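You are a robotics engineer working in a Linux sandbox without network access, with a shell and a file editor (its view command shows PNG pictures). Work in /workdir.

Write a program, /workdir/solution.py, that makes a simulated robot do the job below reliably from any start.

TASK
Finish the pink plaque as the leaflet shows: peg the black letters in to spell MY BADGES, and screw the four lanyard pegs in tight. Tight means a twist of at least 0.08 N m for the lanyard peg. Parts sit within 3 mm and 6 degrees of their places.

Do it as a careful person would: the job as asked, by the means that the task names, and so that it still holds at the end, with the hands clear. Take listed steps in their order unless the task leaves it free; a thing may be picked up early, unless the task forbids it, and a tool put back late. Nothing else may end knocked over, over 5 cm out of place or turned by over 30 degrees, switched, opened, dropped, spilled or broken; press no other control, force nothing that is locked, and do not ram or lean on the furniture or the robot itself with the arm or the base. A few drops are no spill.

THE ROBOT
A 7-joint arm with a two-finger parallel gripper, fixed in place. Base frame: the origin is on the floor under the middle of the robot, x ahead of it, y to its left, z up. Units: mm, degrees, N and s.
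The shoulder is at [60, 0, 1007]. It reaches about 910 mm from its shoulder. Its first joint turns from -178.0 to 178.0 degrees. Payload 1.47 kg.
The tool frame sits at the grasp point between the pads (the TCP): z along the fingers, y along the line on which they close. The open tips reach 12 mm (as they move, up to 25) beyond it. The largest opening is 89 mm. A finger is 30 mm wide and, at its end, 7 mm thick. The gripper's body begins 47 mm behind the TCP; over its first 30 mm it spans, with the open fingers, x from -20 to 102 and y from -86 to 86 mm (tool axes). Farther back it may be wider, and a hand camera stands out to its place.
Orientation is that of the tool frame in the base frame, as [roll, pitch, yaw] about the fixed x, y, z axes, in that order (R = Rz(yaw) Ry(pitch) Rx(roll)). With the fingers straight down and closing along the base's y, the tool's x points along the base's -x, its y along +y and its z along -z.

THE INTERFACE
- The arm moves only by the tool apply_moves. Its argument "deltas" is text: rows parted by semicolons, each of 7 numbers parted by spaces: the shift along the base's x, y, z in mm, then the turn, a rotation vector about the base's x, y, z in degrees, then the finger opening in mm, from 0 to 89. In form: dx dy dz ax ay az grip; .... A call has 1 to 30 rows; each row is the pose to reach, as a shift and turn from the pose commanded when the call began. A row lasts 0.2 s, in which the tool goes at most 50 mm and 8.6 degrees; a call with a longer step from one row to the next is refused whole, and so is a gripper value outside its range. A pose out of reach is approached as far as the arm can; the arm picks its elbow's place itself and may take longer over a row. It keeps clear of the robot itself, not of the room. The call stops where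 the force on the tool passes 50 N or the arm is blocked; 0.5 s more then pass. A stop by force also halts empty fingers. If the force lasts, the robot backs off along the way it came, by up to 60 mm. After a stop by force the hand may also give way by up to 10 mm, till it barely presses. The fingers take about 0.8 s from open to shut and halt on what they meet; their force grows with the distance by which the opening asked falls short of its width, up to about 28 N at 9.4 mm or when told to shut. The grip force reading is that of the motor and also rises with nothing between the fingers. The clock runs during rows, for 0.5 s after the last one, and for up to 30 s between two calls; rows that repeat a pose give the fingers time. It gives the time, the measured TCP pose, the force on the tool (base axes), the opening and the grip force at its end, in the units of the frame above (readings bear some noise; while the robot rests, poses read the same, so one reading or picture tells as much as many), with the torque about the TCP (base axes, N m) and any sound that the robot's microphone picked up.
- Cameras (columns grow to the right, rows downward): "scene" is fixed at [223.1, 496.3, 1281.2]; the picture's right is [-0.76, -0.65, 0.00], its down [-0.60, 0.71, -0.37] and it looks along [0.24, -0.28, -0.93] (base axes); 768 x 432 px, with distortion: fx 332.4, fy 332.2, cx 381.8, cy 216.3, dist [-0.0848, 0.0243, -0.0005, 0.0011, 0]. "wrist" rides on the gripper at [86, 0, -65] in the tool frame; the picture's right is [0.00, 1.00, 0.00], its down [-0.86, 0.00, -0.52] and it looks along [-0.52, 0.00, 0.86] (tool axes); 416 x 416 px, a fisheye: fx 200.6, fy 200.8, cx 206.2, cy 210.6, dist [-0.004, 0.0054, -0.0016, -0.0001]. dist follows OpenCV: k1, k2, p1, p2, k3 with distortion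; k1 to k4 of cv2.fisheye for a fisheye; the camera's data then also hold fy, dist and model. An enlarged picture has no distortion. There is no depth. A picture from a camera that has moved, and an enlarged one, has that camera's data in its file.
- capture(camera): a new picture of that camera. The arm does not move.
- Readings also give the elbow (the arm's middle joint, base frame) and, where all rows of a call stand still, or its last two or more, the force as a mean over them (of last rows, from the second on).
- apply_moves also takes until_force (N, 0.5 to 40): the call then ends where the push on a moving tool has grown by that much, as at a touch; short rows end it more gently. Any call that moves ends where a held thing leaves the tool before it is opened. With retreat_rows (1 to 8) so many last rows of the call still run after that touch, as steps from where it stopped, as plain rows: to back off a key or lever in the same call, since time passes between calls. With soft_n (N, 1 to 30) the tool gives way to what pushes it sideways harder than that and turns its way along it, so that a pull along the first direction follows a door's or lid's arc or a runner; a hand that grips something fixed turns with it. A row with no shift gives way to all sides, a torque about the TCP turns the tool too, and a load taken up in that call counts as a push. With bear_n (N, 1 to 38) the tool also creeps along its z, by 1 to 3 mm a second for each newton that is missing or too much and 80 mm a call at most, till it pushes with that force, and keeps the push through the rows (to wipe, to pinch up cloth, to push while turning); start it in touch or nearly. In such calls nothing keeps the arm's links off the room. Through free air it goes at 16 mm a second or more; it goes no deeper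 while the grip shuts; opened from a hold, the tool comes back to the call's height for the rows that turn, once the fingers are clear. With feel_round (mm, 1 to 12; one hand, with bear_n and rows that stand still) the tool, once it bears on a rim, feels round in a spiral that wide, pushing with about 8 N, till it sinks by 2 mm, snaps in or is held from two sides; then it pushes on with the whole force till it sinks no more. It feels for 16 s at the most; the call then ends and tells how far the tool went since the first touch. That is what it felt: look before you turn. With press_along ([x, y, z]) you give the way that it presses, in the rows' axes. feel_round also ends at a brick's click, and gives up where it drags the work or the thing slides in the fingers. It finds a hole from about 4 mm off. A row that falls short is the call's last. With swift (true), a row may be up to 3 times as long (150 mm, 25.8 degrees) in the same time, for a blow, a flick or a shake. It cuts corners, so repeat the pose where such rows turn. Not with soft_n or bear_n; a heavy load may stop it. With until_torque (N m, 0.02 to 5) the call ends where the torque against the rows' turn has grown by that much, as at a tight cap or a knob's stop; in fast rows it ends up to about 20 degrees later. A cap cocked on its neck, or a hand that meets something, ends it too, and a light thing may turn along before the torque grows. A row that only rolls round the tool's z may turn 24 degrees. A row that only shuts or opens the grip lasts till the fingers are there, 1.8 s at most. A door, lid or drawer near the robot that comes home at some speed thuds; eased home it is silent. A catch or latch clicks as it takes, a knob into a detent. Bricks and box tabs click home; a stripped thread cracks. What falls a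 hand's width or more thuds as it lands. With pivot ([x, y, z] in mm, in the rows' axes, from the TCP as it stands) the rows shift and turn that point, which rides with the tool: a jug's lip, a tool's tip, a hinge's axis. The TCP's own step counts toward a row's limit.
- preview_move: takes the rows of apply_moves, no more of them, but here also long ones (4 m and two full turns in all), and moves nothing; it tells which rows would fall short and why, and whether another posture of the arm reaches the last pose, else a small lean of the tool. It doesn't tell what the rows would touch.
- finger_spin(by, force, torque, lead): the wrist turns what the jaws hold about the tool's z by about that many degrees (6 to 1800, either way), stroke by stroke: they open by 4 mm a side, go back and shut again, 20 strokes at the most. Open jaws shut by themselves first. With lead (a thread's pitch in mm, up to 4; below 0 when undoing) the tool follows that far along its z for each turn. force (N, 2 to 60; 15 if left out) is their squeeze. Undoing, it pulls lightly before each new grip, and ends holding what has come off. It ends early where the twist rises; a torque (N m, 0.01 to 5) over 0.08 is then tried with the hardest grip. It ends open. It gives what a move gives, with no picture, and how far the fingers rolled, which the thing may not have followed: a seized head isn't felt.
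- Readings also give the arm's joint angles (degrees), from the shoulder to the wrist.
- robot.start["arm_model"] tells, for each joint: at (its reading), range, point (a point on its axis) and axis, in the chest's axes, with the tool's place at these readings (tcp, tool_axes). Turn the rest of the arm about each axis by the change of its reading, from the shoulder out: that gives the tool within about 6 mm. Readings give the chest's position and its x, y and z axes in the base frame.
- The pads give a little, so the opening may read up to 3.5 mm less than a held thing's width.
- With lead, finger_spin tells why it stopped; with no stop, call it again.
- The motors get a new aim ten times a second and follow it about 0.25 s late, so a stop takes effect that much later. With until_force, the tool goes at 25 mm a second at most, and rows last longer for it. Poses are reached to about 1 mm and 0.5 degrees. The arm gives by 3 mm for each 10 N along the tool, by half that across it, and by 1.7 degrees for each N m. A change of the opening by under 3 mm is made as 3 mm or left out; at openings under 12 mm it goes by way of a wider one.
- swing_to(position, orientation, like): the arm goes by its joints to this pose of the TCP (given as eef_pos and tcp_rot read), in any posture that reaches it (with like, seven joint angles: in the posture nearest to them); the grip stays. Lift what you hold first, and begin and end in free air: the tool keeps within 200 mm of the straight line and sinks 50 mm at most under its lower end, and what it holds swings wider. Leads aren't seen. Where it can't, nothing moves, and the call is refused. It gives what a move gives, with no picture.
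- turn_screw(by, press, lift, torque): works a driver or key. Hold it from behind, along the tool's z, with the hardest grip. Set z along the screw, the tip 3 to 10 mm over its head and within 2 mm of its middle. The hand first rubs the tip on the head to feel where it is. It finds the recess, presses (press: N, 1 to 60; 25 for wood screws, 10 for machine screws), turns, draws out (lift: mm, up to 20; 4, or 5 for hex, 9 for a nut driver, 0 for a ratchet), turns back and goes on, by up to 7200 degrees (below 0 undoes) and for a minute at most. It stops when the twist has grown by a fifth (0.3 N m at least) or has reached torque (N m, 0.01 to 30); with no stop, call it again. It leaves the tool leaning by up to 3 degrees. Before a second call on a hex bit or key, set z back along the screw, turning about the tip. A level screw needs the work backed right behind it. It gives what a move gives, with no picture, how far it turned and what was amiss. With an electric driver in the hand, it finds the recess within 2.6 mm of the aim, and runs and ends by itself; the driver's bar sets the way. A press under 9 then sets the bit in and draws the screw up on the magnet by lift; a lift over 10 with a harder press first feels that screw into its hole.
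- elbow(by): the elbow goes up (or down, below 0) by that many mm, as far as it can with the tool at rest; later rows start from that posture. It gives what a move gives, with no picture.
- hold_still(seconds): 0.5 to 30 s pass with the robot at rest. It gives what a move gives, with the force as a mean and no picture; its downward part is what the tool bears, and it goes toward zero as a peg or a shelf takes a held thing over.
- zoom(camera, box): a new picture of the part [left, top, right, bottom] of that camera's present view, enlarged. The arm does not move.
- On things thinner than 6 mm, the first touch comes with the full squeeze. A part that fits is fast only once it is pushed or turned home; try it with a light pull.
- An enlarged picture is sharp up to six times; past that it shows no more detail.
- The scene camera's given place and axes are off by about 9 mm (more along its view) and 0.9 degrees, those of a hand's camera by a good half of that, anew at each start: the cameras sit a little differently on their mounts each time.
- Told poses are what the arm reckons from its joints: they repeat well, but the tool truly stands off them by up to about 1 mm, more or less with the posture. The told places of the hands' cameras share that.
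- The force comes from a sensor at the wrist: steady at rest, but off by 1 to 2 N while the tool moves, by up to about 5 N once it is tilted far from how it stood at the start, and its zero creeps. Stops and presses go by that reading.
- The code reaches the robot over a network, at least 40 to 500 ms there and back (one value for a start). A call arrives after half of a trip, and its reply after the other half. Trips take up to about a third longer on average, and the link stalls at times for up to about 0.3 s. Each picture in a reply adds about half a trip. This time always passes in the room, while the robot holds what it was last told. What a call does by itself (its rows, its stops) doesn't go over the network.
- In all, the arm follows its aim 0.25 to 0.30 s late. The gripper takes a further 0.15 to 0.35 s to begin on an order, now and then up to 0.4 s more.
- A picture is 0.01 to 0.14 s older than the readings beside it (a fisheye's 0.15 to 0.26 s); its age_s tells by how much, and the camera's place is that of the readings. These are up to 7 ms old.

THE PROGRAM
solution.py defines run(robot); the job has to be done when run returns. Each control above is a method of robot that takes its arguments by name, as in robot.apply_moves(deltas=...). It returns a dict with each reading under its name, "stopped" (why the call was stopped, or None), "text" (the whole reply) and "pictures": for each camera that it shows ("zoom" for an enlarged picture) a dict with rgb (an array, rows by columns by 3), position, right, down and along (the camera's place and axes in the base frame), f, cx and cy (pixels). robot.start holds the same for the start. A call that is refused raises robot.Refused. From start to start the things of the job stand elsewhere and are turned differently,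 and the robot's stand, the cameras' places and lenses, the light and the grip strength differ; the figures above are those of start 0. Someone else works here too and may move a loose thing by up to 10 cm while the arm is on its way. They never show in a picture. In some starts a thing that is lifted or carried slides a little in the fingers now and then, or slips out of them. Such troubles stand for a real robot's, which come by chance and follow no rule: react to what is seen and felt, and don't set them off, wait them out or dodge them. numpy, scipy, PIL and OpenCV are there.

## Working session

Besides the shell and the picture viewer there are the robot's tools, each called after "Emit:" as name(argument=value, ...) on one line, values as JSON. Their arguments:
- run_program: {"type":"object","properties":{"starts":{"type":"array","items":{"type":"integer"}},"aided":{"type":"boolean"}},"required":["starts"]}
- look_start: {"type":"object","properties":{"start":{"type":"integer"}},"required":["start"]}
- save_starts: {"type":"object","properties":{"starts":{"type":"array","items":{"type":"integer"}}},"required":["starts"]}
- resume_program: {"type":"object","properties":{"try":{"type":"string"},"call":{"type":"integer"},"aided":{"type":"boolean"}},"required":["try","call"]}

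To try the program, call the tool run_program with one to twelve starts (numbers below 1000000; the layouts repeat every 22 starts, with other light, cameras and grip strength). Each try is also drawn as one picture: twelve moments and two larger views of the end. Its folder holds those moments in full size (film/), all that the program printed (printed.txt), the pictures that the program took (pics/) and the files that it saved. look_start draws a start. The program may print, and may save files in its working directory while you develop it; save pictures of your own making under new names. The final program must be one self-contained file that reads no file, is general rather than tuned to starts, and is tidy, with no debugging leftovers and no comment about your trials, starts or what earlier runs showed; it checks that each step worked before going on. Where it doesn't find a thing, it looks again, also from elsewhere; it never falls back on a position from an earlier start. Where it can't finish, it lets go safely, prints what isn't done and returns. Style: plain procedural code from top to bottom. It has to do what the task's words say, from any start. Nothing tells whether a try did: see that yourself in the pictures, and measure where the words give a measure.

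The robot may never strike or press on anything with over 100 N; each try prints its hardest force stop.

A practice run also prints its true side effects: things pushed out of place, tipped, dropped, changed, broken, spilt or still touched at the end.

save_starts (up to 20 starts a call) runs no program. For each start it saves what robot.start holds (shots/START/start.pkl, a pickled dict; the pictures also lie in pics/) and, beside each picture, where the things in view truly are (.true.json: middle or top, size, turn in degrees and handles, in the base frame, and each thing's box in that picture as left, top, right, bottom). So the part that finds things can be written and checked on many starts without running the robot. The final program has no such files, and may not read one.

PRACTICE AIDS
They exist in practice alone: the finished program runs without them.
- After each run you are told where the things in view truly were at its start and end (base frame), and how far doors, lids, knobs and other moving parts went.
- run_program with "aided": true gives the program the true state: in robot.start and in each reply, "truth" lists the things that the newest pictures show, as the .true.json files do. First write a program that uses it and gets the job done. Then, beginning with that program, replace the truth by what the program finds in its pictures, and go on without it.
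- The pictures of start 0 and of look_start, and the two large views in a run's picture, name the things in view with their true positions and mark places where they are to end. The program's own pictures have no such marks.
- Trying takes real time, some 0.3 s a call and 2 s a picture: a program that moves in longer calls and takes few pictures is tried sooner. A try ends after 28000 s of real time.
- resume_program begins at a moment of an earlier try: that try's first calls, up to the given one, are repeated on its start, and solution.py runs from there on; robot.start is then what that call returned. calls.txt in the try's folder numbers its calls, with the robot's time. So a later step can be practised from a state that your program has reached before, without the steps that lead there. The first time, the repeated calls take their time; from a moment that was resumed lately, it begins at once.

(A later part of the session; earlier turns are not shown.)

```bash
cd /workdir && cat src/a_head.py src/b_shapes.py src/c_room.py
```

```text
"""Pegs the letters MY BADGES into the pink plaque and screws in the four lanyard pegs.

Units are mm, degrees and N. A pose is a pair (R, t), in the base frame unless said otherwise; most
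functions also take stacks of poses. S holds the robot, its last readings and what has been seen.
"""
from types import SimpleNamespace

import cv2
import numpy as np
from scipy import ndimage
from scipy.spatial import cKDTree
from scipy.spatial.transform import Rotation

# ---------------------------------------------------------------- the kit


def arc(cx, cy, rx, ry, start, end):
    return [(cx + rx * np.cos(a), cy + ry * np.sin(a)) for a in np.radians(np.linspace(start, end, 33))]


# A letter is a union of round-ended strokes and serifs; its frame lies on its back face.
STROKE, SERIF, THICK, DOWEL = 5.8, 3.8, 12.0, 8.0
GLYPHS = {
    "M": ([[(-18, -20), (-18, 20), (0, -8), (18, 20), (18, -20)]],
          [[(-22, -22), (-13, -22)], [(13, -22), (22, -22)]]),
    "Y": ([[(-15, 20), (0, 0), (15, 20)], [(0, 0), (0, -20)]],
          [[(-20, 22), (-10, 22)], [(10, 22), (20, 22)], [(-7, -22), (7, -22)]]),
    "B": ([[(0, 1), (0, 20)] + arc(15, 10.5, 9.5, 9.5, 90, -90),
           arc(16, -9.5, 10.5, 10.5, 90, -90) + [(0, -20), (0, 1), (16, 1)]],
          [[(-5, 21), (0, 21)], [(-5, -21), (0, -21)]]),
    "A": ([[(-16, -20), (0, 20), (16, -20)], [(-9, -8), (9, -8)]],
          [[(-21, -22), (-11, -22)], [(11, -22), (21, -22)]]),
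    "D": ([[(0, 20)] + arc(11, 0, 17, 20, 90, -90) + [(0, -20), (0, 20)]],
          [[(-5, 21), (0, 21)], [(-5, -21), (0, -21)]]),
    "G": ([arc(0, 0, 17, 20, 45, 335) + [(16, -2), (4, -2)]],
          [[(13, 20), (13, 12)]]),
    "E": ([[(24, 20), (0, 20), (0, -20), (24, -20)], [(0, 0), (20, 0)]],
          [[(-6, 21), (0, 21)], [(-6, -21), (0, -21)], [(27, 21), (27, 14)], [(27, -21), (27, -13)]]),
    "S": ([arc(0, 10, 12, 10, 25, 262) + arc(0, -10, 12.5, 10, 80, -155)],
          [[(12, 20), (12, 12)], [(-13, -20), (-13, -12)]]),
}
DOWELS = {"M": [(-18, 12), (18, -12)], "Y": [(-12, 16), (0, -16)], "B": [(0, 14), (0, -14)],
          "A": [(-14, -15), (0, 17)], "D": [(0, -14), (28, 0)], "G": [(-17, 0), (14, -2)],
          "E": [(0, 16), (20, -20)], "S": [(0, 20), (0, -20)]}
# The half turn that leaves a letter's outline nearly the same.
TWINS = {**dict.fromkeys("MYA", (0, 180, 0)), **dict.fromkeys("BDGE", (180, 0, 0)), "S": (0, 0, 180)}

# The plaque's frame lies in the middle of its face, x along the words.
PLAQUE_SIZE = np.array([531, 154, 19.0])
PLAQUE_END = np.array([(238, 77), (240, 56), (258, 34), (266, 10), (266, -10), (258, -34), (240, -56), (238, -77)])
SEATS = {name: np.array([x, 26.0, 0]) for name, x in zip("MYBADGES", (-183, -127, -67, -4, 36, 98, 136, 191))}
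INSERTS = np.array([(x, -42.0, 0) for x in (-165, -55, 55, 165)])
# Each hole's dark bore begins under a small countersink.
HOLES = np.array([SEATS[name] + (x, y, -0.85) for name in SEATS for x, y in DOWELS[name]])
MARKS = np.vstack([HOLES, INSERTS])

# The lanyard peg's frame lies under its foot, z towards the head; the profile is (height, radius).
PEG_PROFILE = np.array([(0, 0), (0, 8.95), (3, 8.95), (8, 6.15), (18, 5.45), (24, 6.95), (27, 12.45),
                        (28.5, 12.95), (37, 12.95), (40, 10.95), (41.5, 5.95), (42, 0)])
STUD, PITCH, HEAD = 8.0, 1.5, 32.5
LYING = 82.0  # the tilt of a peg that lies on its side
UNSCREWED = 6.0  # the foot's height when the stud just stands in an insert
TIGHT = 0.15  # N m
PEG = "lanyard peg"
JOBS = list(SEATS.items()) + [(PEG, insert) for insert in INSERTS]

STRIP_SIZE, BLOCK_SIZE, LEAFLET_SIZE = np.array([(586, 76, 16), (86, 86, 16), (420, 193, 265)], float)
STRIP_HOLES = np.array([(-271.5, -3), (-240.7, 0), (-191.8, 16.1), (-197.8, -11.3), (-113.8, 19.4),
                        (-104.3, -19.4), (-52.9, 13.6), (-19.7, -14), (21.7, 13.4), (48.3, -18),
                        (100.7, 17.4), (107, -16.1), (170.5, -16), (196.6, 1.4), (238.6, -11.6), (259.5, 16.5)])
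BLOCK_HOLES = np.array([(-25.0, -25), (-25, 25), (25, -25), (25, 25)])

# ---------------------------------------------------------------- the robot

SHOULDER = np.array([60.0, 0, 1007])
UPPER_ARM, FOREARM, WRIST_OFFSET, HAND_LENGTH = 297.7, 351.2, 76.0, 247.0
CAMERA_AT = np.array([86.3, 0, -64.6])
CAMERA_AXES = np.array([[0, 1, 0], [-0.8565, 0, -0.5161], [-0.5161, 0, 0.8565]]).T
UP, LEVEL, STILL = np.array([0, 0, 1.0]), np.array([1, 1, 0.0]), np.zeros(3)
BENCH_HEIGHT = 740.0  # only for the first look; the height is then measured


class Setback(Exception):
    """A step did not work out."""


# ---------------------------------------------------------------- geometry


def turn(vector):
    return Rotation.from_rotvec(np.asarray(vector, float), degrees=True).as_matrix()


def turn_of(R):
    return Rotation.from_matrix(R).as_rotvec(degrees=True)


def about_z(angle):
    return turn(np.multiply.outer(angle, UP))


def dot(a, b):
    return (a * b).sum(-1)


def norm(v):
    return np.linalg.norm(v, axis=-1)


def unit(v):
    return v / np.maximum(norm(v), 1e-9)[..., None]


def wrap(angle):
    return (angle + 180) % 360 - 180


def heading(v):
    return np.degrees(np.arctan2(v[..., 1], v[..., 0]))


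def angle_between(a, b):
    return np.degrees(np.arctan2(norm(np.cross(a, b)), dot(a, b)))


def angle_about(axis, a, b):
    return np.degrees(np.arctan2(dot(np.cross(a, b), axis), dot(a, b)))


def turn_onto(a, b):
    """The shortest rotation vector that takes direction a to b."""
    return unit(np.cross(a, b)) * angle_between(a, b)[..., None]


def to_world(pose, X):
    return X @ pose[0].T + pose[1]


def to_local(pose, X):
    return (X - pose[1]) @ pose[0]


def compose(a, b):
    return a[0] @ b[0], (a[0] @ b[1][..., None])[..., 0] + a[1]


def invert(pose):
    return pose[0].T, -pose[0].T @ pose[1]


def some(poses, k):
    return poses[0][k], poses[1][k]


def shifted(pose, by):
    return pose[0], pose[1] + by


def combinations(*choices):
    """One flat array for each list of choices, together running through all their combinations."""
    return [grid.ravel() for grid in np.meshgrid(*(np.array(c, float) for c in choices), indexing="ij")]


def gauss_newton(residuals, x, robust, rounds=6):
    """Least squares; the first `robust` residuals lose weight beyond 2.5."""
    x = np.array(x, float)
    for k in range(rounds):
        r = residuals(x)
        J = np.array([(residuals(x + 1e-3 * e) - r) / 1e-3 for e in np.eye(len(x))]).T
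        w = np.ones(len(r))
        if k >= 2:
            w[:robust] = 1 / np.sqrt(1 + (r[:robust] / 2.5) ** 2)
        x += np.linalg.lstsq(J * w[:, None], -r * w, rcond=None)[0]
    return x, residuals(x)[:robust]


# ---------------------------------------------------------------- shapes of the parts

GRID = 0.25


def stroke_distance(strokes, P):
    start, along = strokes[:, :2], strokes[:, 2:4] - strokes[:, :2]
    w = P[:, None] - start
    t = np.clip((w * along).sum(-1) / np.maximum((along ** 2).sum(-1), 1e-9), 0, 1)
    return (norm(w - t[..., None] * along) - strokes[:, 4]).min(1)


def letter_shape(name):
    strokes = np.array([(*a, *b, radius) for lines, radius in zip(GLYPHS[name], (STROKE, SERIF))
                        for line in lines for a, b in zip(line, line[1:])], float)
    g = np.arange(-45, 45.01, GRID)
    solid = np.array([stroke_distance(strokes, np.column_stack([g, np.full(len(g), y)])) < 0 for y in g])
    loops = cv2.findContours(solid.astype(np.uint8), cv2.RETR_LIST, cv2.CHAIN_APPROX_NONE)[0]
    rim = np.vstack([loop[::2, 0] for loop in loops]) * GRID - 45
    for _ in range(3):
        d = stroke_distance(strokes, rim)
        normals = unit(np.column_stack([stroke_distance(strokes, rim + e) - d for e in 1e-3 * np.eye(2)]))
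        rim = rim - d[:, None] * normals
    face = np.argwhere(solid[::12, ::12])[:, ::-1] * 12 * GRID - 45
    cloud = np.vstack([np.column_stack([rim[::4], np.full(len(rim[::4]), z)]) for z in (0, 4, 8, THICK)]
                      + [np.column_stack([face, np.full(len(face), THICK)]), [(x, y, -DOWEL) for x, y in DOWELS[name]]])
    middle = np.append((rim.min(0) + rim.max(0)) / 2, THICK / 2)
    # A letter stands on the sides towards which its centre of mass lies lowest.
    height = ((rim - face.mean(0)) @ about_z(np.arange(360))[:, :2, 0].T).max(0)
    sides = np.flatnonzero(height == ndimage.minimum_filter1d(height, 61, mode="wrap"))
    return SimpleNamespace(name=name, solid=solid, rim=rim, normals=normals, cloud=cloud, middle=middle, sides=sides)


def peg_shape():
    sides = unit(np.diff(PEG_PROFILE, axis=0)) @ [[0, 1], [-1, 0]]
    flanks = np.array([(*(a + t * (b - a)), *side) for a, b, side in zip(PEG_PROFILE, PEG_PROFILE[1:], sides)
                       for t in np.linspace(0, 1, int(norm(b - a) / 0.7) + 2)[1:-1]])
    ridges = np.array([(*corner, angle, heading(above), heading(below))
                       for corner, below, above in zip(PEG_PROFILE[1:], sides, sides[1:]) for angle in range(0, 360, 5)])
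    rings = [(h, np.interp(h, *PEG_PROFILE[1:].T)) for h in (0, 3, 8, 14, 20, 24, 27, 31, 34, 37, 40, 41.5)]
    cloud = np.array([about_z(a) @ (r, 0, h) for h, r in rings + [(-4, 3), (-STUD, 3)] for a in range(0, 360, 20)])
    return SimpleNamespace(name=PEG, flanks=flanks, ridges=ridges, cloud=cloud, middle=np.array([0, 0, 24.0]), sides=[0])


SHAPES = {name: letter_shape(name) for name in GLYPHS}
SHAPES[PEG] = peg_shape()


def tipped(shape, tilt, side, yaws):
    """Orientations of a part that is tipped from upright towards one of its sides, and the height of its middle."""
    R = turn(tilt * about_z(side + 90)[:, 0])
    return about_z(yaws) @ R, ((shape.middle - shape.cloud) @ R[2]).max()


def contains(shape, X):
    z = X[..., 2]
    if shape.name == PEG:
        return (z > 0) & (np.hypot(X[..., 0], X[..., 1]) < np.interp(z, *PEG_PROFILE[1:].T))
    cell = np.clip(np.rint((X[..., :2] + 45) / GRID).astype(int), 0, len(shape.solid) - 1)
    return (z > 0.3) & (z < THICK - 0.5) & shape.solid[cell[..., 1], cell[..., 0]]


def rays_meet(shape, eye, X):
    """Whether the lines from eye through the points X meet the shape (all in its frame)."""
    d = unit(X - eye)
    nearest = (d @ (shape.middle - eye))[:, None]
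    if shape.name == PEG:
        t = nearest + np.linspace(-26, 26, 36)
    else:
        faces = (np.array([0.4, THICK - 0.6]) - eye[2]) / np.where(abs(d[:, 2:]) < 1e-3, 1e-3, d[:, 2:])
        t = np.linspace(*np.clip(faces, nearest - 30, nearest + 30).T, 10, axis=1)
    return contains(shape, eye + t[..., None] * d[:, None]).any(1)


def peg_outline(shape, eye):
    h, r, nh, nr = shape.flanks.T
    c = (r + nh * (h - eye[2]) / np.maximum(nr, 1e-6)) / max(norm(eye[:2]), 1e-6)
    seen = abs(c) < 1
    a = np.radians(heading(eye)) + np.concatenate([np.arccos(c[seen]), -np.arccos(c[seen])])
    h, r, nh, nr = np.tile(shape.flanks[seen].T, 2)
    X, out = np.column_stack([r * np.cos(a), r * np.sin(a), h]), np.column_stack([nr * np.cos(a), nr * np.sin(a), nh])
    h, r, a, above, below = shape.ridges.T
    radial = np.column_stack([np.cos(np.radians(a)), np.sin(np.radians(a)), 0 * a])
    ridge = r[:, None] * radial + h[:, None] * UP
    across = unit(np.cross(np.cross(UP, radial), ridge - eye))
    across *= np.sign(dot(across, radial))[:, None]
    seen = (above < angle_between(UP, across)) & (angle_between(UP, across) < below)
    return np.vstack([X, ridge[seen]]), np.vstack([out, across[seen]])


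def letter_outline(shape, eye):
    rim, n = shape.rim, shape.normals
    flat = np.column_stack([n, np.zeros(len(n))])
    out = unit(np.cross(np.cross(UP, flat), np.column_stack([rim, np.full(len(rim), THICK / 2)]) - eye))
    out *= np.sign(dot(out, flat))[:, None]
    bevels = np.array([(-0.7, THICK), (0, THICK - 0.7), (0, 0.5), (-0.5, 0)])
    inset, z = bevels[(np.column_stack([dot(out, flat), out[:, 2]]) @ bevels.T).argmax(1)].T
    edge_on = np.flatnonzero(abs(dot(unit(rim - eye[:2]), n)) < 0.07)[:30]
    walls = [np.column_stack([rim[edge_on], np.full(len(edge_on), height)]) for height in (2, 6, 10)]
    return np.vstack([np.column_stack([rim + inset[:, None] * n, z])] + walls), np.vstack([out] + 3 * [flat[edge_on]])


def outline(shape, eye, every=1):
    """Points of the shape's outline as seen from eye, with the outward direction at each."""
    X, out = (v[::every] for v in (peg_outline if shape.name == PEG else letter_outline)(shape, eye))
    # Narrow gaps lie in shadow and show no edge.
    free = ~np.any([rays_meet(shape, eye, X + gap * out) for gap in (0.4, 1.5, 4, 7)], axis=0)
    return X[free], out[free]


# ---------------------------------------------------------------- room for the hand

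# Boxes (low corner, high corner): a finger's are measured from the middle of its pad's end.
FINGER = np.array([((-15, 0, -20), (15, 7, 0)), ((-15, 0, -40), (15, 14, -20)), ((-17, 0, -75), (17, 30, -40))], float)
BODY = np.array([((-20, -86, -80), (20, 86, -47)), ((20, -22, -115), (106, 22, -47)), ((-58, -20, -128), (-42, 20, -86)),
                 ((-42, -62, -190), (42, 62, -77)), ((-52, -52, -300), (52, 52, -190))], float)
CHART_CORNER, CHART_CELLS = np.array([-400, -600]), 1600


def box_skin(box, step):
    X = np.column_stack(combinations(*(np.linspace(a, b, int(np.ceil((b - a) / step)) + 1) for a, b in box.T)))
    return X[((X == box[0]) | (X == box[1])).any(1)]


TIP_SKIN = box_skin(FINGER[0], 3.5)
FINGER_SKIN = np.vstack([box_skin(FINGER[1], 7), box_skin(FINGER[2], 10)])
BODY_SKIN = np.vstack([box_skin(box, 18) for box in BODY])


def fingertip(opening):
    """How far the tips reach beyond the TCP; the fingers swing on 55 mm links."""
    return np.sqrt(55 ** 2 - (opening / 2 - 8.94) ** 2) - 30.04


def on_fingers(X, opening):
    """Points given for one finger, on both fingers and in the tool frame."""
    one = X + np.stack([0 * opening, opening / 2, fingertip(opening)], -1)[..., None, :]
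    return np.concatenate([one, one * [1, -1, 1]], -2)


def chart_cells(X):
    cell = np.clip(np.rint(X[..., :2] - CHART_CORNER).astype(int), 0, CHART_CELLS - 1)
    return cell[..., 1], cell[..., 0]


def disc(radius):
    return cv2.getStructuringElement(cv2.MORPH_ELLIPSE, (2 * radius + 1, 2 * radius + 1))


def rectangle(size):
    return np.array([(1, 1), (1, -1), (-1, -1), (-1, 1)]) * size[:2] / 2


def leaflet_top(S, X):
    """The height of the tent-shaped leaflet over the points; till it is found, it may be anywhere behind the plaque."""
    if S.leaflet is None:
        rise = 2 * (to_local(S.bench, X)[..., 1] - 85)
    else:
        inside = LEAFLET_SIZE[:2] / 2 + 10 - abs(to_local(S.leaflet, X)[..., :2])
        rise = np.minimum(12 * inside[..., 0], inside[..., 1] * 2 * LEAFLET_SIZE[2] / LEAFLET_SIZE[1])
    return S.table + np.clip(rise, 0, LEAFLET_SIZE[2] + 15)


def chart(S, without=None):
    """Maps of the heights on the bench in 1 mm cells, bare and with things widened by three margins."""
    heights = np.full((CHART_CELLS, CHART_CELLS), S.table, np.float32)
    slabs = list(S.racks.values()) + [(S.plaque, np.vstack([PLAQUE_END, -PLAQUE_END]))] * (S.plaque is not None)
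    for pose, corners in slabs:
        cells = chart_cells(corners @ pose[0][:, :2].T + pose[1])
        cv2.fillPoly(heights, [np.column_stack(cells[::-1]).astype(np.int32)], float(pose[1][2]))
    for X in [to_world(part.pose, part.shape.cloud) for part in S.parts if part is not without] + S.clutter:
        np.maximum.at(heights, chart_cells(X), X[:, 2])
    if S.bench is not None:
        x, y = np.meshgrid(*(np.arange(0, CHART_CELLS, 4) + 1.5 + c for c in CHART_CORNER))
        heights = np.maximum(heights, cv2.resize(np.float32(leaflet_top(S, np.stack([x, y, 0 * x], -1))), heights.shape))
    tight = cv2.dilate(heights, disc(2))
    easy = cv2.dilate(tight, disc(4))
    return SimpleNamespace(bare=heights, tight=tight, easy=easy, wide=cv2.dilate(cv2.dilate(easy, disc(4)), disc(5)))


def headroom(heights, tool, X):
    """The least height above the map of the points X, which ride with the tool."""
    W = X @ tool[0].swapaxes(-1, -2) + tool[1][..., None, :]
    return (W[..., 2] - heights[chart_cells(W)]).min(-1)


def hand_room(room, tool, opening):
    """What is to spare, in mm of height, under the hand at work among the things."""
    return np.minimum.reduce([headroom(room.tight, tool, on_fingers(TIP_SKIN, opening)) - 1.2,
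                              headroom(room.easy, tool, on_fingers(FINGER_SKIN, opening)) - 3,
                              headroom(room.wide, tool, BODY_SKIN) - 7])


def travel_room(S, room, tool):
    """What is to spare under the hand and its load on the way; unseen parts are allowed for."""
    X = [BODY_SKIN, on_fingers(np.vstack([TIP_SKIN[::3], FINGER_SKIN[::2]]), np.float64(S.width))]
    if S.load is not None:
        X.append(to_world(S.in_hand, S.load.shape.cloud[::3]))
    return headroom(np.maximum(room.wide, S.table + 34), tool, np.vstack(X)) - (12 if S.load else 22)
```

```bash
cd /workdir && cat src/d_arm.py src/e_see.py src/f_find.py
```

```text
# ---------------------------------------------------------------- moving the arm


def posture(p, z):
    """The arm with its elbow straight up, for the TCP at p and the fingers along z.

    Returns the first six joint angles, the tool's x with the last joint at 0, and the strain:
    0 for an easy pose and over 1 for one that is out of reach or awkward."""
    flange = p - HAND_LENGTH * z - SHOULDER
    x = forearm = unit(unit(flange * LEVEL) - 0.6 * UP)
    for _ in range(10):
        x, before = unit(forearm - dot(forearm, z)[..., None] * z), x
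        wrist = flange - WRIST_OFFSET * x
        out, span, line = unit(wrist * LEVEL), np.clip(norm(wrist), 100, 648.8), angle_between(UP, wrist)
        upper = line - np.degrees(np.arccos((UPPER_ARM ** 2 + span ** 2 - FOREARM ** 2) / (2 * UPPER_ARM * span)))
        lower = line + np.degrees(np.arccos((FOREARM ** 2 + span ** 2 - UPPER_ARM ** 2) / (2 * FOREARM * span)))
        slope = np.radians(lower + 12.75)[..., None]
        forearm = out * np.sin(slope) + UP * np.cos(slope)
    roll = angle_about(forearm, np.cross(UP, out), np.cross(forearm, z))
    bend = angle_between(forearm, z)
    q = np.stack([heading(out), upper - 10.16, 0 * upper, lower - upper + 22.91, roll, bend], -1)
    strain = np.maximum.reduce([(span - 612) / 28, (300 - span) / 60, (200 - norm(wrist * LEVEL)) / 70, (38 - bend) / 16,
                                (bend - 95) / 25, (abs(roll) - 85) / 30, (abs(heading(out)) - 92) / 14,
                                (BENCH_HEIGHT + 160 - SHOULDER[2] - wrist[..., 2]) / 30, 50 * norm(x - before), 0 * span])
    return q, x, strain


def hand_axes(p, z, spin):
    """The tool's orientation with the last joint at spin."""
    x = posture(p, z)[1]
    x = x * np.cos(np.radians(spin))[..., None] + np.cross(z, x) * np.sin(np.radians(spin))[..., None]
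    return np.stack([x, np.cross(z, x), z], -1)


def joints_for(tool):
    """The seven joint angles and the strain for a tool pose."""
    R, p = tool
    q, x, strain = posture(p, R[..., 2])
    spin = angle_about(R[..., 2], x, R[..., 0])
    return np.concatenate([q, spin[..., None]], -1), np.maximum(strain, (abs(spin) - 145) / 18)


def outward(p):
    return unit((p - SHOULDER) * LEVEL)


def note(S, reply):
    S.reply, S.width, S.force = reply, float(reply["width"]), np.array(reply["ft_force"], float)
    S.p = np.array(reply["eef_pos"], float)
    S.R = Rotation.from_euler("xyz", reply["tcp_rot"], degrees=True).as_matrix()
    if S.load is not None and S.width < S.load_width - 6:
        S.load = None
        raise Setback("it slipped out of the fingers")
    return reply


def send(S, rows, **options):
    """Runs rows of (shift, turn) with the present grip."""
    text = ";".join(" ".join(f"{v:.3f}" for v in (*shift, *spin, S.grip)) for shift, spin in rows)
    return note(S, S.robot.apply_moves(deltas=text, **options))


def rest(S, rows=2):
    return send(S, rows * [(STILL, STILL)])


def set_grip(S, opening):
    S.grip = float(np.clip(opening, 0, 89))
    return rest(S, 4)


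def glide(S, p, R=None, step=25.0, settle=2, **options):
    """A short straight move; tells whether it ran to its end."""
    shift, spin = p - S.p, STILL if R is None else turn_of(R @ S.R.T)
    n = int(np.clip(np.ceil(max(norm(shift) / step, norm(spin) / 6)), 1, 30 - settle))
    rows = [(shift * min(k / n, 1), spin * min(k / n, 1)) for k in range(1, n + settle + 1)]
    return not send(S, rows, **options)["stopped"]


def swing(S, p, z, spin):
    """A move by the joints, to p or to as near it as the arm gets."""
    places = p - np.arange(0, 200, 8)[:, None] * outward(p)
    q, _, strain = posture(places, z + 0 * places)
    k = np.argmax(strain < 1.15) if strain.min() < 1.15 else 0
    angles = Rotation.from_matrix(hand_axes(places[k], z, spin)).as_euler("xyz", degrees=True)
    try:
        note(S, S.robot.swing_to(position=places[k].tolist(), orientation=angles.tolist(), like=[*q[k].tolist(), spin]))
    except S.robot.Refused:
        raise Setback("the arm found no way")
    if norm(S.p - places[k]) > 15:
        raise Setback("the arm was stopped on its way")


def present_spin(S):
    """The last joint's angle once the elbow is straight up."""
    reading = S.reply["joint angles"][6]
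    return np.clip(reading + wrap(joints_for((S.R, S.p))[0][6] - reading), -165, 165)


def travel(S, tool, room):
    """Goes to a tool pose along a line that is raised just enough to clear the things."""
    R, p = tool
    tilts, spins = turn_onto(-UP, np.array([S.R[:, 2], R[:, 2]])), (present_spin(S), joints_for(tool)[0][6])
    legs = int(np.ceil(max(norm((p - S.p) * LEVEL) / 140, norm(tilts[1] - tilts[0]) / 18, 1)))
    s = np.linspace(0, 1, 12 * legs + 1)
    places, spin = S.p + s[:, None] * (p - S.p), spins[0] + s * (spins[1] - spins[0])
    z = turn(tilts[0] + s[:, None] * (tilts[1] - tilts[0])) @ -UP
    safe = places[:, 2] - travel_room(S, room, (hand_axes(places, z, spin), places))
    places[:, 2] = np.maximum(places[:, 2], safe.max())
    if places[0, 2] > S.p[2] + 4:
        glide(S, places[0], settle=0)
    for k in range(12, len(s), 12):
        swing(S, places[k], z[k], float(spin[k]))
    if not glide(S, p, R, **({"until_force": 8} if S.p[2] > p[2] + 8 else {})):
        raise Setback("the hand met something on its way down")


def aim(S, room, target, eye, spins=range(-150, 151, 15), leans=(0, 12, 24, 36), pitches=(0, 11, 22)):
    """Brings the camera to eye, or as near as the arm gets, with the target well in view."""
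    bearing = heading(outward(eye))
    eye = SHOULDER + about_z(np.clip(bearing, -96, 96) - bearing) @ (eye - SHOULDER)
    back, lean, spin, pitch = combinations(range(0, 301, 20), leans, spins, pitches)
    eyes = eye - back[:, None] * outward(eye)
    z = outward(eye) * np.sin(np.radians(lean))[:, None] - UP * np.cos(np.radians(lean))[:, None]
    p = eyes
    for _ in range(3):
        R = hand_axes(p, z, spin) @ turn(np.outer(pitch, [0, 1, 0]))
        p = eyes - R @ CAMERA_AT
    d = ((target - eyes)[:, None] @ R)[:, 0]
    along, across = np.degrees(np.arctan2(-d[:, 0], d[:, 2])), np.degrees(np.arcsin(unit(d)[:, 1]))
    cost = (back / 10 + lean / 8 + abs(spin - present_spin(S)) / 80
            + abs(along - 24) / 6 + np.maximum(abs(across) - 8, 0) / 4)
    strain = joints_for((R, p))[1]
    good = np.argsort(np.where(strain < 0.9, cost + strain, np.inf))[:min(300, (strain < 0.9).sum())]
    good = good[travel_room(S, room, (R[good], p[good])) > 0]
    if not len(good):
        raise Setback("there is no place to look from")
    travel(S, (R[good[0]], p[good[0]]), room)


# ---------------------------------------------------------------- pictures


def mount_camera(S, view):
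    """Sets a wrist view's true pose from the tool's pose and the measured mounting."""
    R, p = view.tool
    view.pose = R @ CAMERA_AXES @ turn(S.mount[3:]), p + R @ (CAMERA_AT + S.mount[:3])
    return view


def make_view(picture):
    rgb = np.asarray(picture["rgb"], np.float32)
    axes = np.array([picture["right"], picture["down"], picture["along"]], float).T
    # Wood and pink paint score high in `warm`; the black parts score low even where they shine.
    warm = cv2.GaussianBlur(rgb[..., 0] - 0.7 * rgb[..., 1:].min(2), (0, 0), 0.7)
    grey = rgb @ np.float32([0.3, 0.59, 0.11])
    bright = np.percentile(grey, 85)
    return SimpleNamespace(rgb=rgb, grey=grey, bright=bright, warm=warm / max(np.percentile(warm, 85), bright / 2, 30),
                           f=float(picture["f"]), centre=np.array([picture["cx"], picture["cy"]], float),
                           pose=(Rotation.from_matrix(axes).as_matrix(), np.array(picture["position"], float)),
                           blind=np.zeros(grey.shape, np.uint8))


def blind_to_fingers(view, opening):
    corners = [np.column_stack(combinations(*box.T + [-1.2, 1.2])) for box in [*FINGER, BODY[0]]]
    for box in [*on_fingers(np.vstack(corners[:3]), np.float64(opening)).reshape(6, 8, 3), corners[3]]:
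        pixels = project(view, to_world(view.tool, box))
        cv2.fillConvexPoly(view.blind, cv2.convexHull(np.int32(np.clip(pixels, -1e5, 1e5))), 1)


def look(S, target, radius):
    """An enlarged wrist picture of a disc round the target."""
    lens = S.robot.start["pictures"]["wrist"]
    rim = about_z(np.arange(0, 360, 15))[:, :, 0] * radius + target
    d = to_local(mount_camera(S, SimpleNamespace(tool=(S.R, S.p))).pose, np.vstack([rim - 15 * UP, rim + 15 * UP]))
    slopes = np.clip(d[:, :2] / np.maximum(d[:, 2:], 1), -1.5, 1.5)
    half = max(np.ptp(slopes, axis=0).max() / 2, 0.17)
    corners = (slopes.min(0) + slopes.max(0)) / 2 + half * np.array([(-1, -1), (-1, 1), (1, -1), (1, 1)])
    x, y = np.sort(lens["f"] * np.arctan(norm(corners))[:, None] * unit(corners) + (lens["cx"], lens["cy"]), axis=0).T
    box = np.clip([x[1], y[1], x[2], y[2]], 0, lens["rgb"].shape[1::-1] * 2)
    if min(box[2:] - box[:2]) < 15:
        raise Setback("a place is out of the camera's sight")
    reply = S.robot.zoom(camera="wrist", box=box.tolist())
    view = make_view(reply["pictures"]["zoom"])
    view.tool, view.target = (view.pose[0] @ CAMERA_AXES.T, S.p), target
    blind_to_fingers(mount_camera(S, view), S.width)
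    return view


def project(view, X):
    Y = to_local(view.pose, X)
    return Y[..., :2] / np.maximum(Y[..., 2:], 1e-3) * view.f + view.centre


def onto_plane(view, pixels, z):
    R, eye = view.pose
    d = np.column_stack([(pixels - view.centre) / view.f, np.ones(len(pixels))]) @ R.T
    return eye + d * ((z - eye[2]) / np.minimum(d[:, 2], -1e-3))[:, None]


def sample(image, pixels):
    pixels = np.clip(pixels, -9, 9999).astype(np.float32)
    return cv2.remap(image, pixels[..., 0], pixels[..., 1], cv2.INTER_LINEAR, borderMode=cv2.BORDER_REPLICATE)


def in_sight(view, X):
    """Whether points lie inside the picture and not where it is blind."""
    pixels, size = project(view, X), np.array(view.grey.shape[::-1])
    cell = np.clip(pixels, 0, size - 1).astype(int)
    return np.all((pixels > 2) & (pixels < size - 3), axis=-1) & (view.blind[cell[..., 1], cell[..., 0]] == 0)


def plan_grid(centre, half, cell):
    """A level square grid of points round a centre."""
    g = np.arange(-half, half + cell / 2, cell)
    x, y = np.meshgrid(g, g)
    return np.stack([x, y, 0 * x], -1) + centre


# ---------------------------------------------------------------- fitting shapes to pictures

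REACHES = (5, 4, 3, 2, 1.5, 1, 0.7, 0.7)  # how far from the outline edges are sought, round by round


def edge_offsets(view, X, out, reach):
    """How far outward of each point the picture turns from black to background, and if it does."""
    pixel = norm(X.mean(0) - view.pose[1]) / view.f
    step = max(reach / 14, pixel / 2)
    k = max(2, int(round(1.6 * pixel / step)))
    n = int(np.ceil(reach / step)) + k
    s = np.arange(-n, n + 1) * step
    pixels = project(view, X[:, None] + s[:, None] * out[:, None])
    warm, grey = sample(view.warm, pixels), sample(view.grey, pixels)
    inner, outer = warm[:, :-2 * k], warm[:, 2 * k:]
    rise = np.log((grey[:, 2 * k:] + 12) / (grey[:, :-2 * k] + 12))
    onto_bench = (outer > 0.17) & (outer > 1.4 * inner + 0.05) & (rise > 0.3)
    edge = (inner < 0.42) & (onto_bench | (grey[:, 2 * k:] > 0.55 * view.bright) & (rise > 0.75))
    strength = np.where(edge, np.minimum(rise, 1.2) * (1 - 0.6 * abs(s[k:-k]) / s[-k - 1]), 0)
    around = strength.argmax(1)[:, None] + np.arange(-k, 3 * k)
    around = np.clip(around, 0, len(s) - 2)
    slope = np.take_along_axis(np.diff(grey ** 1.6, axis=1), around, 1)
    slope = np.maximum(slope - 0.35 * slope.max(1, keepdims=True), 0) + 1e-9
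    return (slope * (s[around] + step / 2)).sum(1) / slope.sum(1), edge.any(1)


def fit_shape(shape, pose, views, reaches=REACHES, every=1, others=(), stiff=0.0):
    """Draws the shape's outline onto the edges in the views, but not where it runs into other parts.

    With stiff, it turns only as far as the edges clearly ask. Returns the pose and the share of the
    outline that then lies on an edge."""
    share, start, spring = 0.0, pose[0], np.diag([0, 0, 0, stiff, stiff, stiff])
    for reach in reaches:
        rows, offsets, close, total = [], [], 0, 0
        for view in views:
            X, out = outline(shape, to_local(pose, view.pose[1]), every)
            seen = in_sight(view, to_world(pose, X)) & in_sight(view, to_world(pose, X + reach * out))
            for other in others:
                beside = to_local(other.pose, to_world(pose, X + 1.5 * out))
                seen &= ~rays_meet(other.shape, to_local(other.pose, view.pose[1]), beside)
            if seen.sum() < 8:
                continue
            X, out = X[seen], out[seen]
            offset, found = edge_offsets(view, to_world(pose, X), out @ pose[0].T, reach)
            rows.append(np.hstack([out, np.cross(X - shape.middle, out) / 25])[found])
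            offsets.append(offset[found])
            close += (found & (abs(offset) < 0.15 + 0.5 * norm(pose[1] - view.pose[1]) / view.f)).sum()
            total += len(X)
        if sum(map(len, offsets)) < 15:
            return pose, 0.0
        J, e, x = np.vstack(rows), np.concatenate(offsets), np.zeros(6)
        back = spring @ np.append(STILL, 25 * np.radians(turn_of(pose[0].T @ start)))
        for _ in range(4):
            w = 1 / (1 + ((e - J @ x) / (0.25 * reach)) ** 2)
            damping = (0.0005 * reach ** 2 * w.sum() + 0.01) * np.eye(6)
            x = np.linalg.solve((J.T * w) @ J + damping + spring, J.T @ (w * e) + back)
        spin = turn(np.degrees(x[3:] / 25))
        pose, share = compose(pose, (spin, x[:3] + shape.middle - spin @ shape.middle)), close / total
    return pose, share


# ---------------------------------------------------------------- the plaque


def pinkness(rgb):
    r, g, b = np.moveaxis(np.float32(rgb), -1, 0)
    return 1.5 * (r + b - 2 * g) / (r + g + b + 30) * ((r > 60) & (b > 0.5 * r) & (r > g))


def pink_mask(view):
    return pinkness(cv2.GaussianBlur(view.rgb, (0, 0), 1)) > 0.075


def round_spots(strength, where, grid, cell):
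    """The middles and diameters of the round spots in a map."""
    labels, _ = ndimage.label(ndimage.binary_fill_holes(strength > 1))
    for k, box in enumerate(ndimage.find_objects(labels), 1):
        box = tuple(slice(max(s.start - 4, 0), s.stop + 4) for s in box)
        blob = labels[box] == k
        if not 5 < blob.sum() * cell ** 2 < 160:
            continue
        near = ndimage.binary_dilation(blob, iterations=3)
        if not where[box][near].all():
            continue
        peak = min(np.percentile(strength[box][blob], 90), 3.0)
        weight = np.where(ndimage.binary_erosion(blob, iterations=3), 1, np.clip(3 * strength[box] / peak - 1, 0, 1))[near]
        X = grid[box][near]
        narrow, wide = 4 * np.sqrt(np.maximum(np.linalg.eigvalsh(np.cov(X[:, :2].T, aweights=weight)), 0))
        if wide < 1.6 * narrow:
            yield np.average(X, axis=0, weights=weight), (narrow + wide) / 2


def plan_picture(view, centre, radius, cell):
    """The view laid on a level grid: the grid, its colours, the colours round about, and what is in sight."""
    grid = plan_grid(centre, radius, cell)
    rgb = sample(cv2.GaussianBlur(view.rgb, (0, 0), 0.5), project(view, grid))
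    return grid, rgb, np.float32(cv2.medianBlur(np.uint8(rgb), 2 * int(11 / cell) + 1)), in_sight(view, grid)


def find_marks(view, centre, radius):
    """The places, at the centre's height, of the holes and brass inserts in a pink face."""
    grid, rgb, paint, seen = plan_picture(view, centre, radius, 0.45)
    dark = 1 - rgb[..., 0] / (paint[..., 0] + 1)
    pale = 1 - pinkness(rgb) / np.maximum(pinkness(paint), 0.04)
    pink = seen & (pinkness(paint) > 0.045)
    inserts = [X for X, size in round_spots(np.maximum(dark, pale) / 0.45, pink, grid, 0.45) if 7.5 < size < 13]
    holes = [X for X, size in round_spots(dark / 0.3, pink, grid, 0.45)
             if 3.5 < size < 7.5 and all(norm(X - insert) > 8 for insert in inserts)]
    return np.array(holes + inserts).reshape(-1, 3)


def level_fit(pattern, points):
    """The level pose that takes the pattern's points nearest to the given ones."""
    a, b = pattern[:, :2] - pattern[:, :2].mean(0), points[:, :2] - points[:, :2].mean(0)
    R = about_z(np.degrees(np.arctan2((a[:, 0] * b[:, 1] - a[:, 1] * b[:, 0]).sum(), (a * b).sum())))
    return R, np.append(points[:, :2].mean(0) - R[:2, :2] @ pattern[:, :2].mean(0), points[:, 2].mean())


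def match_pattern(pattern, points, tolerance, near=None, within=(40, 10)):
    """The level pose that lays most of the pattern on the points, with the pairs (point, pattern).

    With near, only poses within so many mm and degrees of that one count."""
    best, pairs, score = None, np.zeros((0, 2), int), 0
    tree = cKDTree(pattern[:, :2])
    spans = norm(pattern[:, None, :2] - pattern[:, :2])
    for i, j in zip(*np.triu_indices(len(points), 1)):
        span = norm(points[i, :2] - points[j, :2])
        for a, b in np.argwhere((abs(spans - span) < tolerance + 0.03 * span) & (20 < spans) & (spans < 240)):
            pose = level_fit(pattern[[a, b]], points[[i, j]])
            if near is not None and (norm((pose[1] - near[1])[:2]) > within[0]
                                     or angle_between(pose[0][:, 0], near[0][:, 0]) > within[1]):
                continue
            for gate in (2 * tolerance, tolerance):
                d, nearest = tree.query(to_local(pose, points)[:, :2])
                hit = np.flatnonzero(d < gate)
                if len(hit) >= 2:
                    pose = level_fit(pattern[nearest[hit]], points[hit])
            value = (1 - (d[hit] / tolerance) ** 2 / 2).sum()
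            if value > score and len(hit) >= 2:
                best, pairs, score = pose, np.column_stack([hit, nearest[hit]]), value
        if len(pairs) >= max(6, 0.7 * len(points)):
            break
    return best, pairs


def calibrate(S, sightings):
    """Finds the camera's mounting and the plaque's pose from marks seen in several views."""
    R0, t0 = S.plaque
    count = 2 * sum(len(marks) for _, marks, _ in sightings)

    def residuals(x):
        S.mount, S.plaque = x[:6], (about_z(x[9]) @ R0, t0 + x[6:9])
        wobble, errors = x[10:].reshape(-1, 6), []
        for (view, marks, pixels), w in zip(sightings, wobble):
            R, eye = mount_camera(S, view).pose
            view.pose = turn(w[3:]) @ R, eye + w[:3]
            errors.append((project(view, to_world(S.plaque, MARKS[marks])) - pixels).ravel() / 0.15)
        return np.concatenate(errors + [(wobble / np.repeat([0.2, 0.03], 3)).ravel(), x[:6] / np.repeat([8, 1], 3)])

    x, errors = gauss_newton(residuals, np.concatenate([S.mount, np.zeros(4 + 6 * len(sightings))]), count)
    return np.percentile(abs(errors), 80) < 3 and abs(x[10:].reshape(-1, 6)[:, :3]).max() < 1.2


# ---------------------------------------------------------------- finding the plaque


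def pink_slab(view, z):
    """The rough pose of the pink patch that is most like the plaque in size, or None."""
    labels, count = ndimage.label(ndimage.binary_opening(pink_mask(view)))
    best, least = None, 450
    for k in 1 + np.flatnonzero(np.bincount(labels.ravel())[1:] > 300):
        X = onto_plane(view, np.argwhere(labels == k)[:, ::-1], z)
        middle, sides, angle = cv2.minAreaRect(np.float32(X[:, :2]))
        misfit = abs(max(sides) - PLAQUE_SIZE[0]) + 3 * abs(min(sides) - PLAQUE_SIZE[1])
        if misfit < least and 300 < norm(middle - SHOULDER[:2]) < 900:
            best, least = (about_z(angle + 90 * (sides[1] > sides[0])), np.append(middle, z)), misfit
    return best


def set_bench(S):
    """The bench's frame: x along the plaque and y away from the robot."""
    R, t = S.plaque
    S.bench = R @ about_z(0 if R[:, 1] @ outward(t) > 0 else 180), t - PLAQUE_SIZE[2] * UP
    S.table = S.bench[1][2]


def on_bench(S, along, across, height=0.0):
    return to_world(S.bench, np.array([along, across, height], float))


def find_plaque(S):
    """Finds the plaque from high up, then its marks from nearer."""
    z = BENCH_HEIGHT + PLAQUE_SIZE[2]
    rows, columns = S.robot.start["pictures"]["scene"]["rgb"].shape[:2]
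    hint = pink_slab(make_view(S.robot.zoom(camera="scene", box=[0, 0, columns, rows])["pictures"]["zoom"]), z)
    ahead = heading(outward(S.p if hint is None else hint[1]))
    for side in (0, -30, 30, -55, 55):
        out = about_z(ahead + side)[:, 0]
        target = SHOULDER * LEVEL + 570 * out + z * UP
        S.plaque = S.bench = None
        aim(S, chart(S), target, target - 160 * out + 330 * UP)
        S.plaque = pink_slab(look(S, target, 330), z)
        if S.plaque is None:
            continue
        set_bench(S)
        for along in (0, -90, 90):
            target = on_bench(S, along, 0, PLAQUE_SIZE[2])
            aim(S, chart(S), target, on_bench(S, along, -50, 250))
            pose, pairs = match_pattern(MARKS, find_marks(look(S, target, 130), target, 150), 3.5)
            if len(pairs) >= 7:
                S.plaque = pose
                return set_bench(S)
    raise Setback("the plaque was not found")


def measure_camera(S):
    """Looks at the plaque's marks with the hand turned several ways, to learn how the camera sits."""
    nearest = np.clip(to_local(S.bench, SHOULDER)[0], -80, 80)
    room, views = chart(S), []
    for along, across, height, spin, pitch in ((0, -50, 220, -145, 0), (0, -30, 190, -80, 24), (-40, -20, 250, -70, -15),
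                                               (40, 0, 200, 0, -10), (-20, -30, 240, 80, 24), (0, -50, 210, 145, 0)):
        target = on_bench(S, nearest + along, 0, PLAQUE_SIZE[2])
        aim(S, room, target, on_bench(S, nearest + along, across, height), [spin], [0], [pitch])
        views.append((look(S, target, 120), target))
    for tolerance in (3.5, 1.5):
        sightings = []
        for view, target in views:
            X = find_marks(mount_camera(S, view), target * LEVEL + S.plaque[1] * UP, 135)
            pairs = match_pattern(MARKS, X, tolerance, S.plaque)[1]
            if len(pairs) >= 4:
                sightings.append((view, pairs[:, 1], project(view, X[pairs[:, 0]])))
        agreed = len(sightings) >= 3 and calibrate(S, sightings)
    if len(sightings) < 5 or not agreed:
        S.mount = np.zeros(6)
        raise Setback("the views of the plaque do not agree")
    set_bench(S)
```

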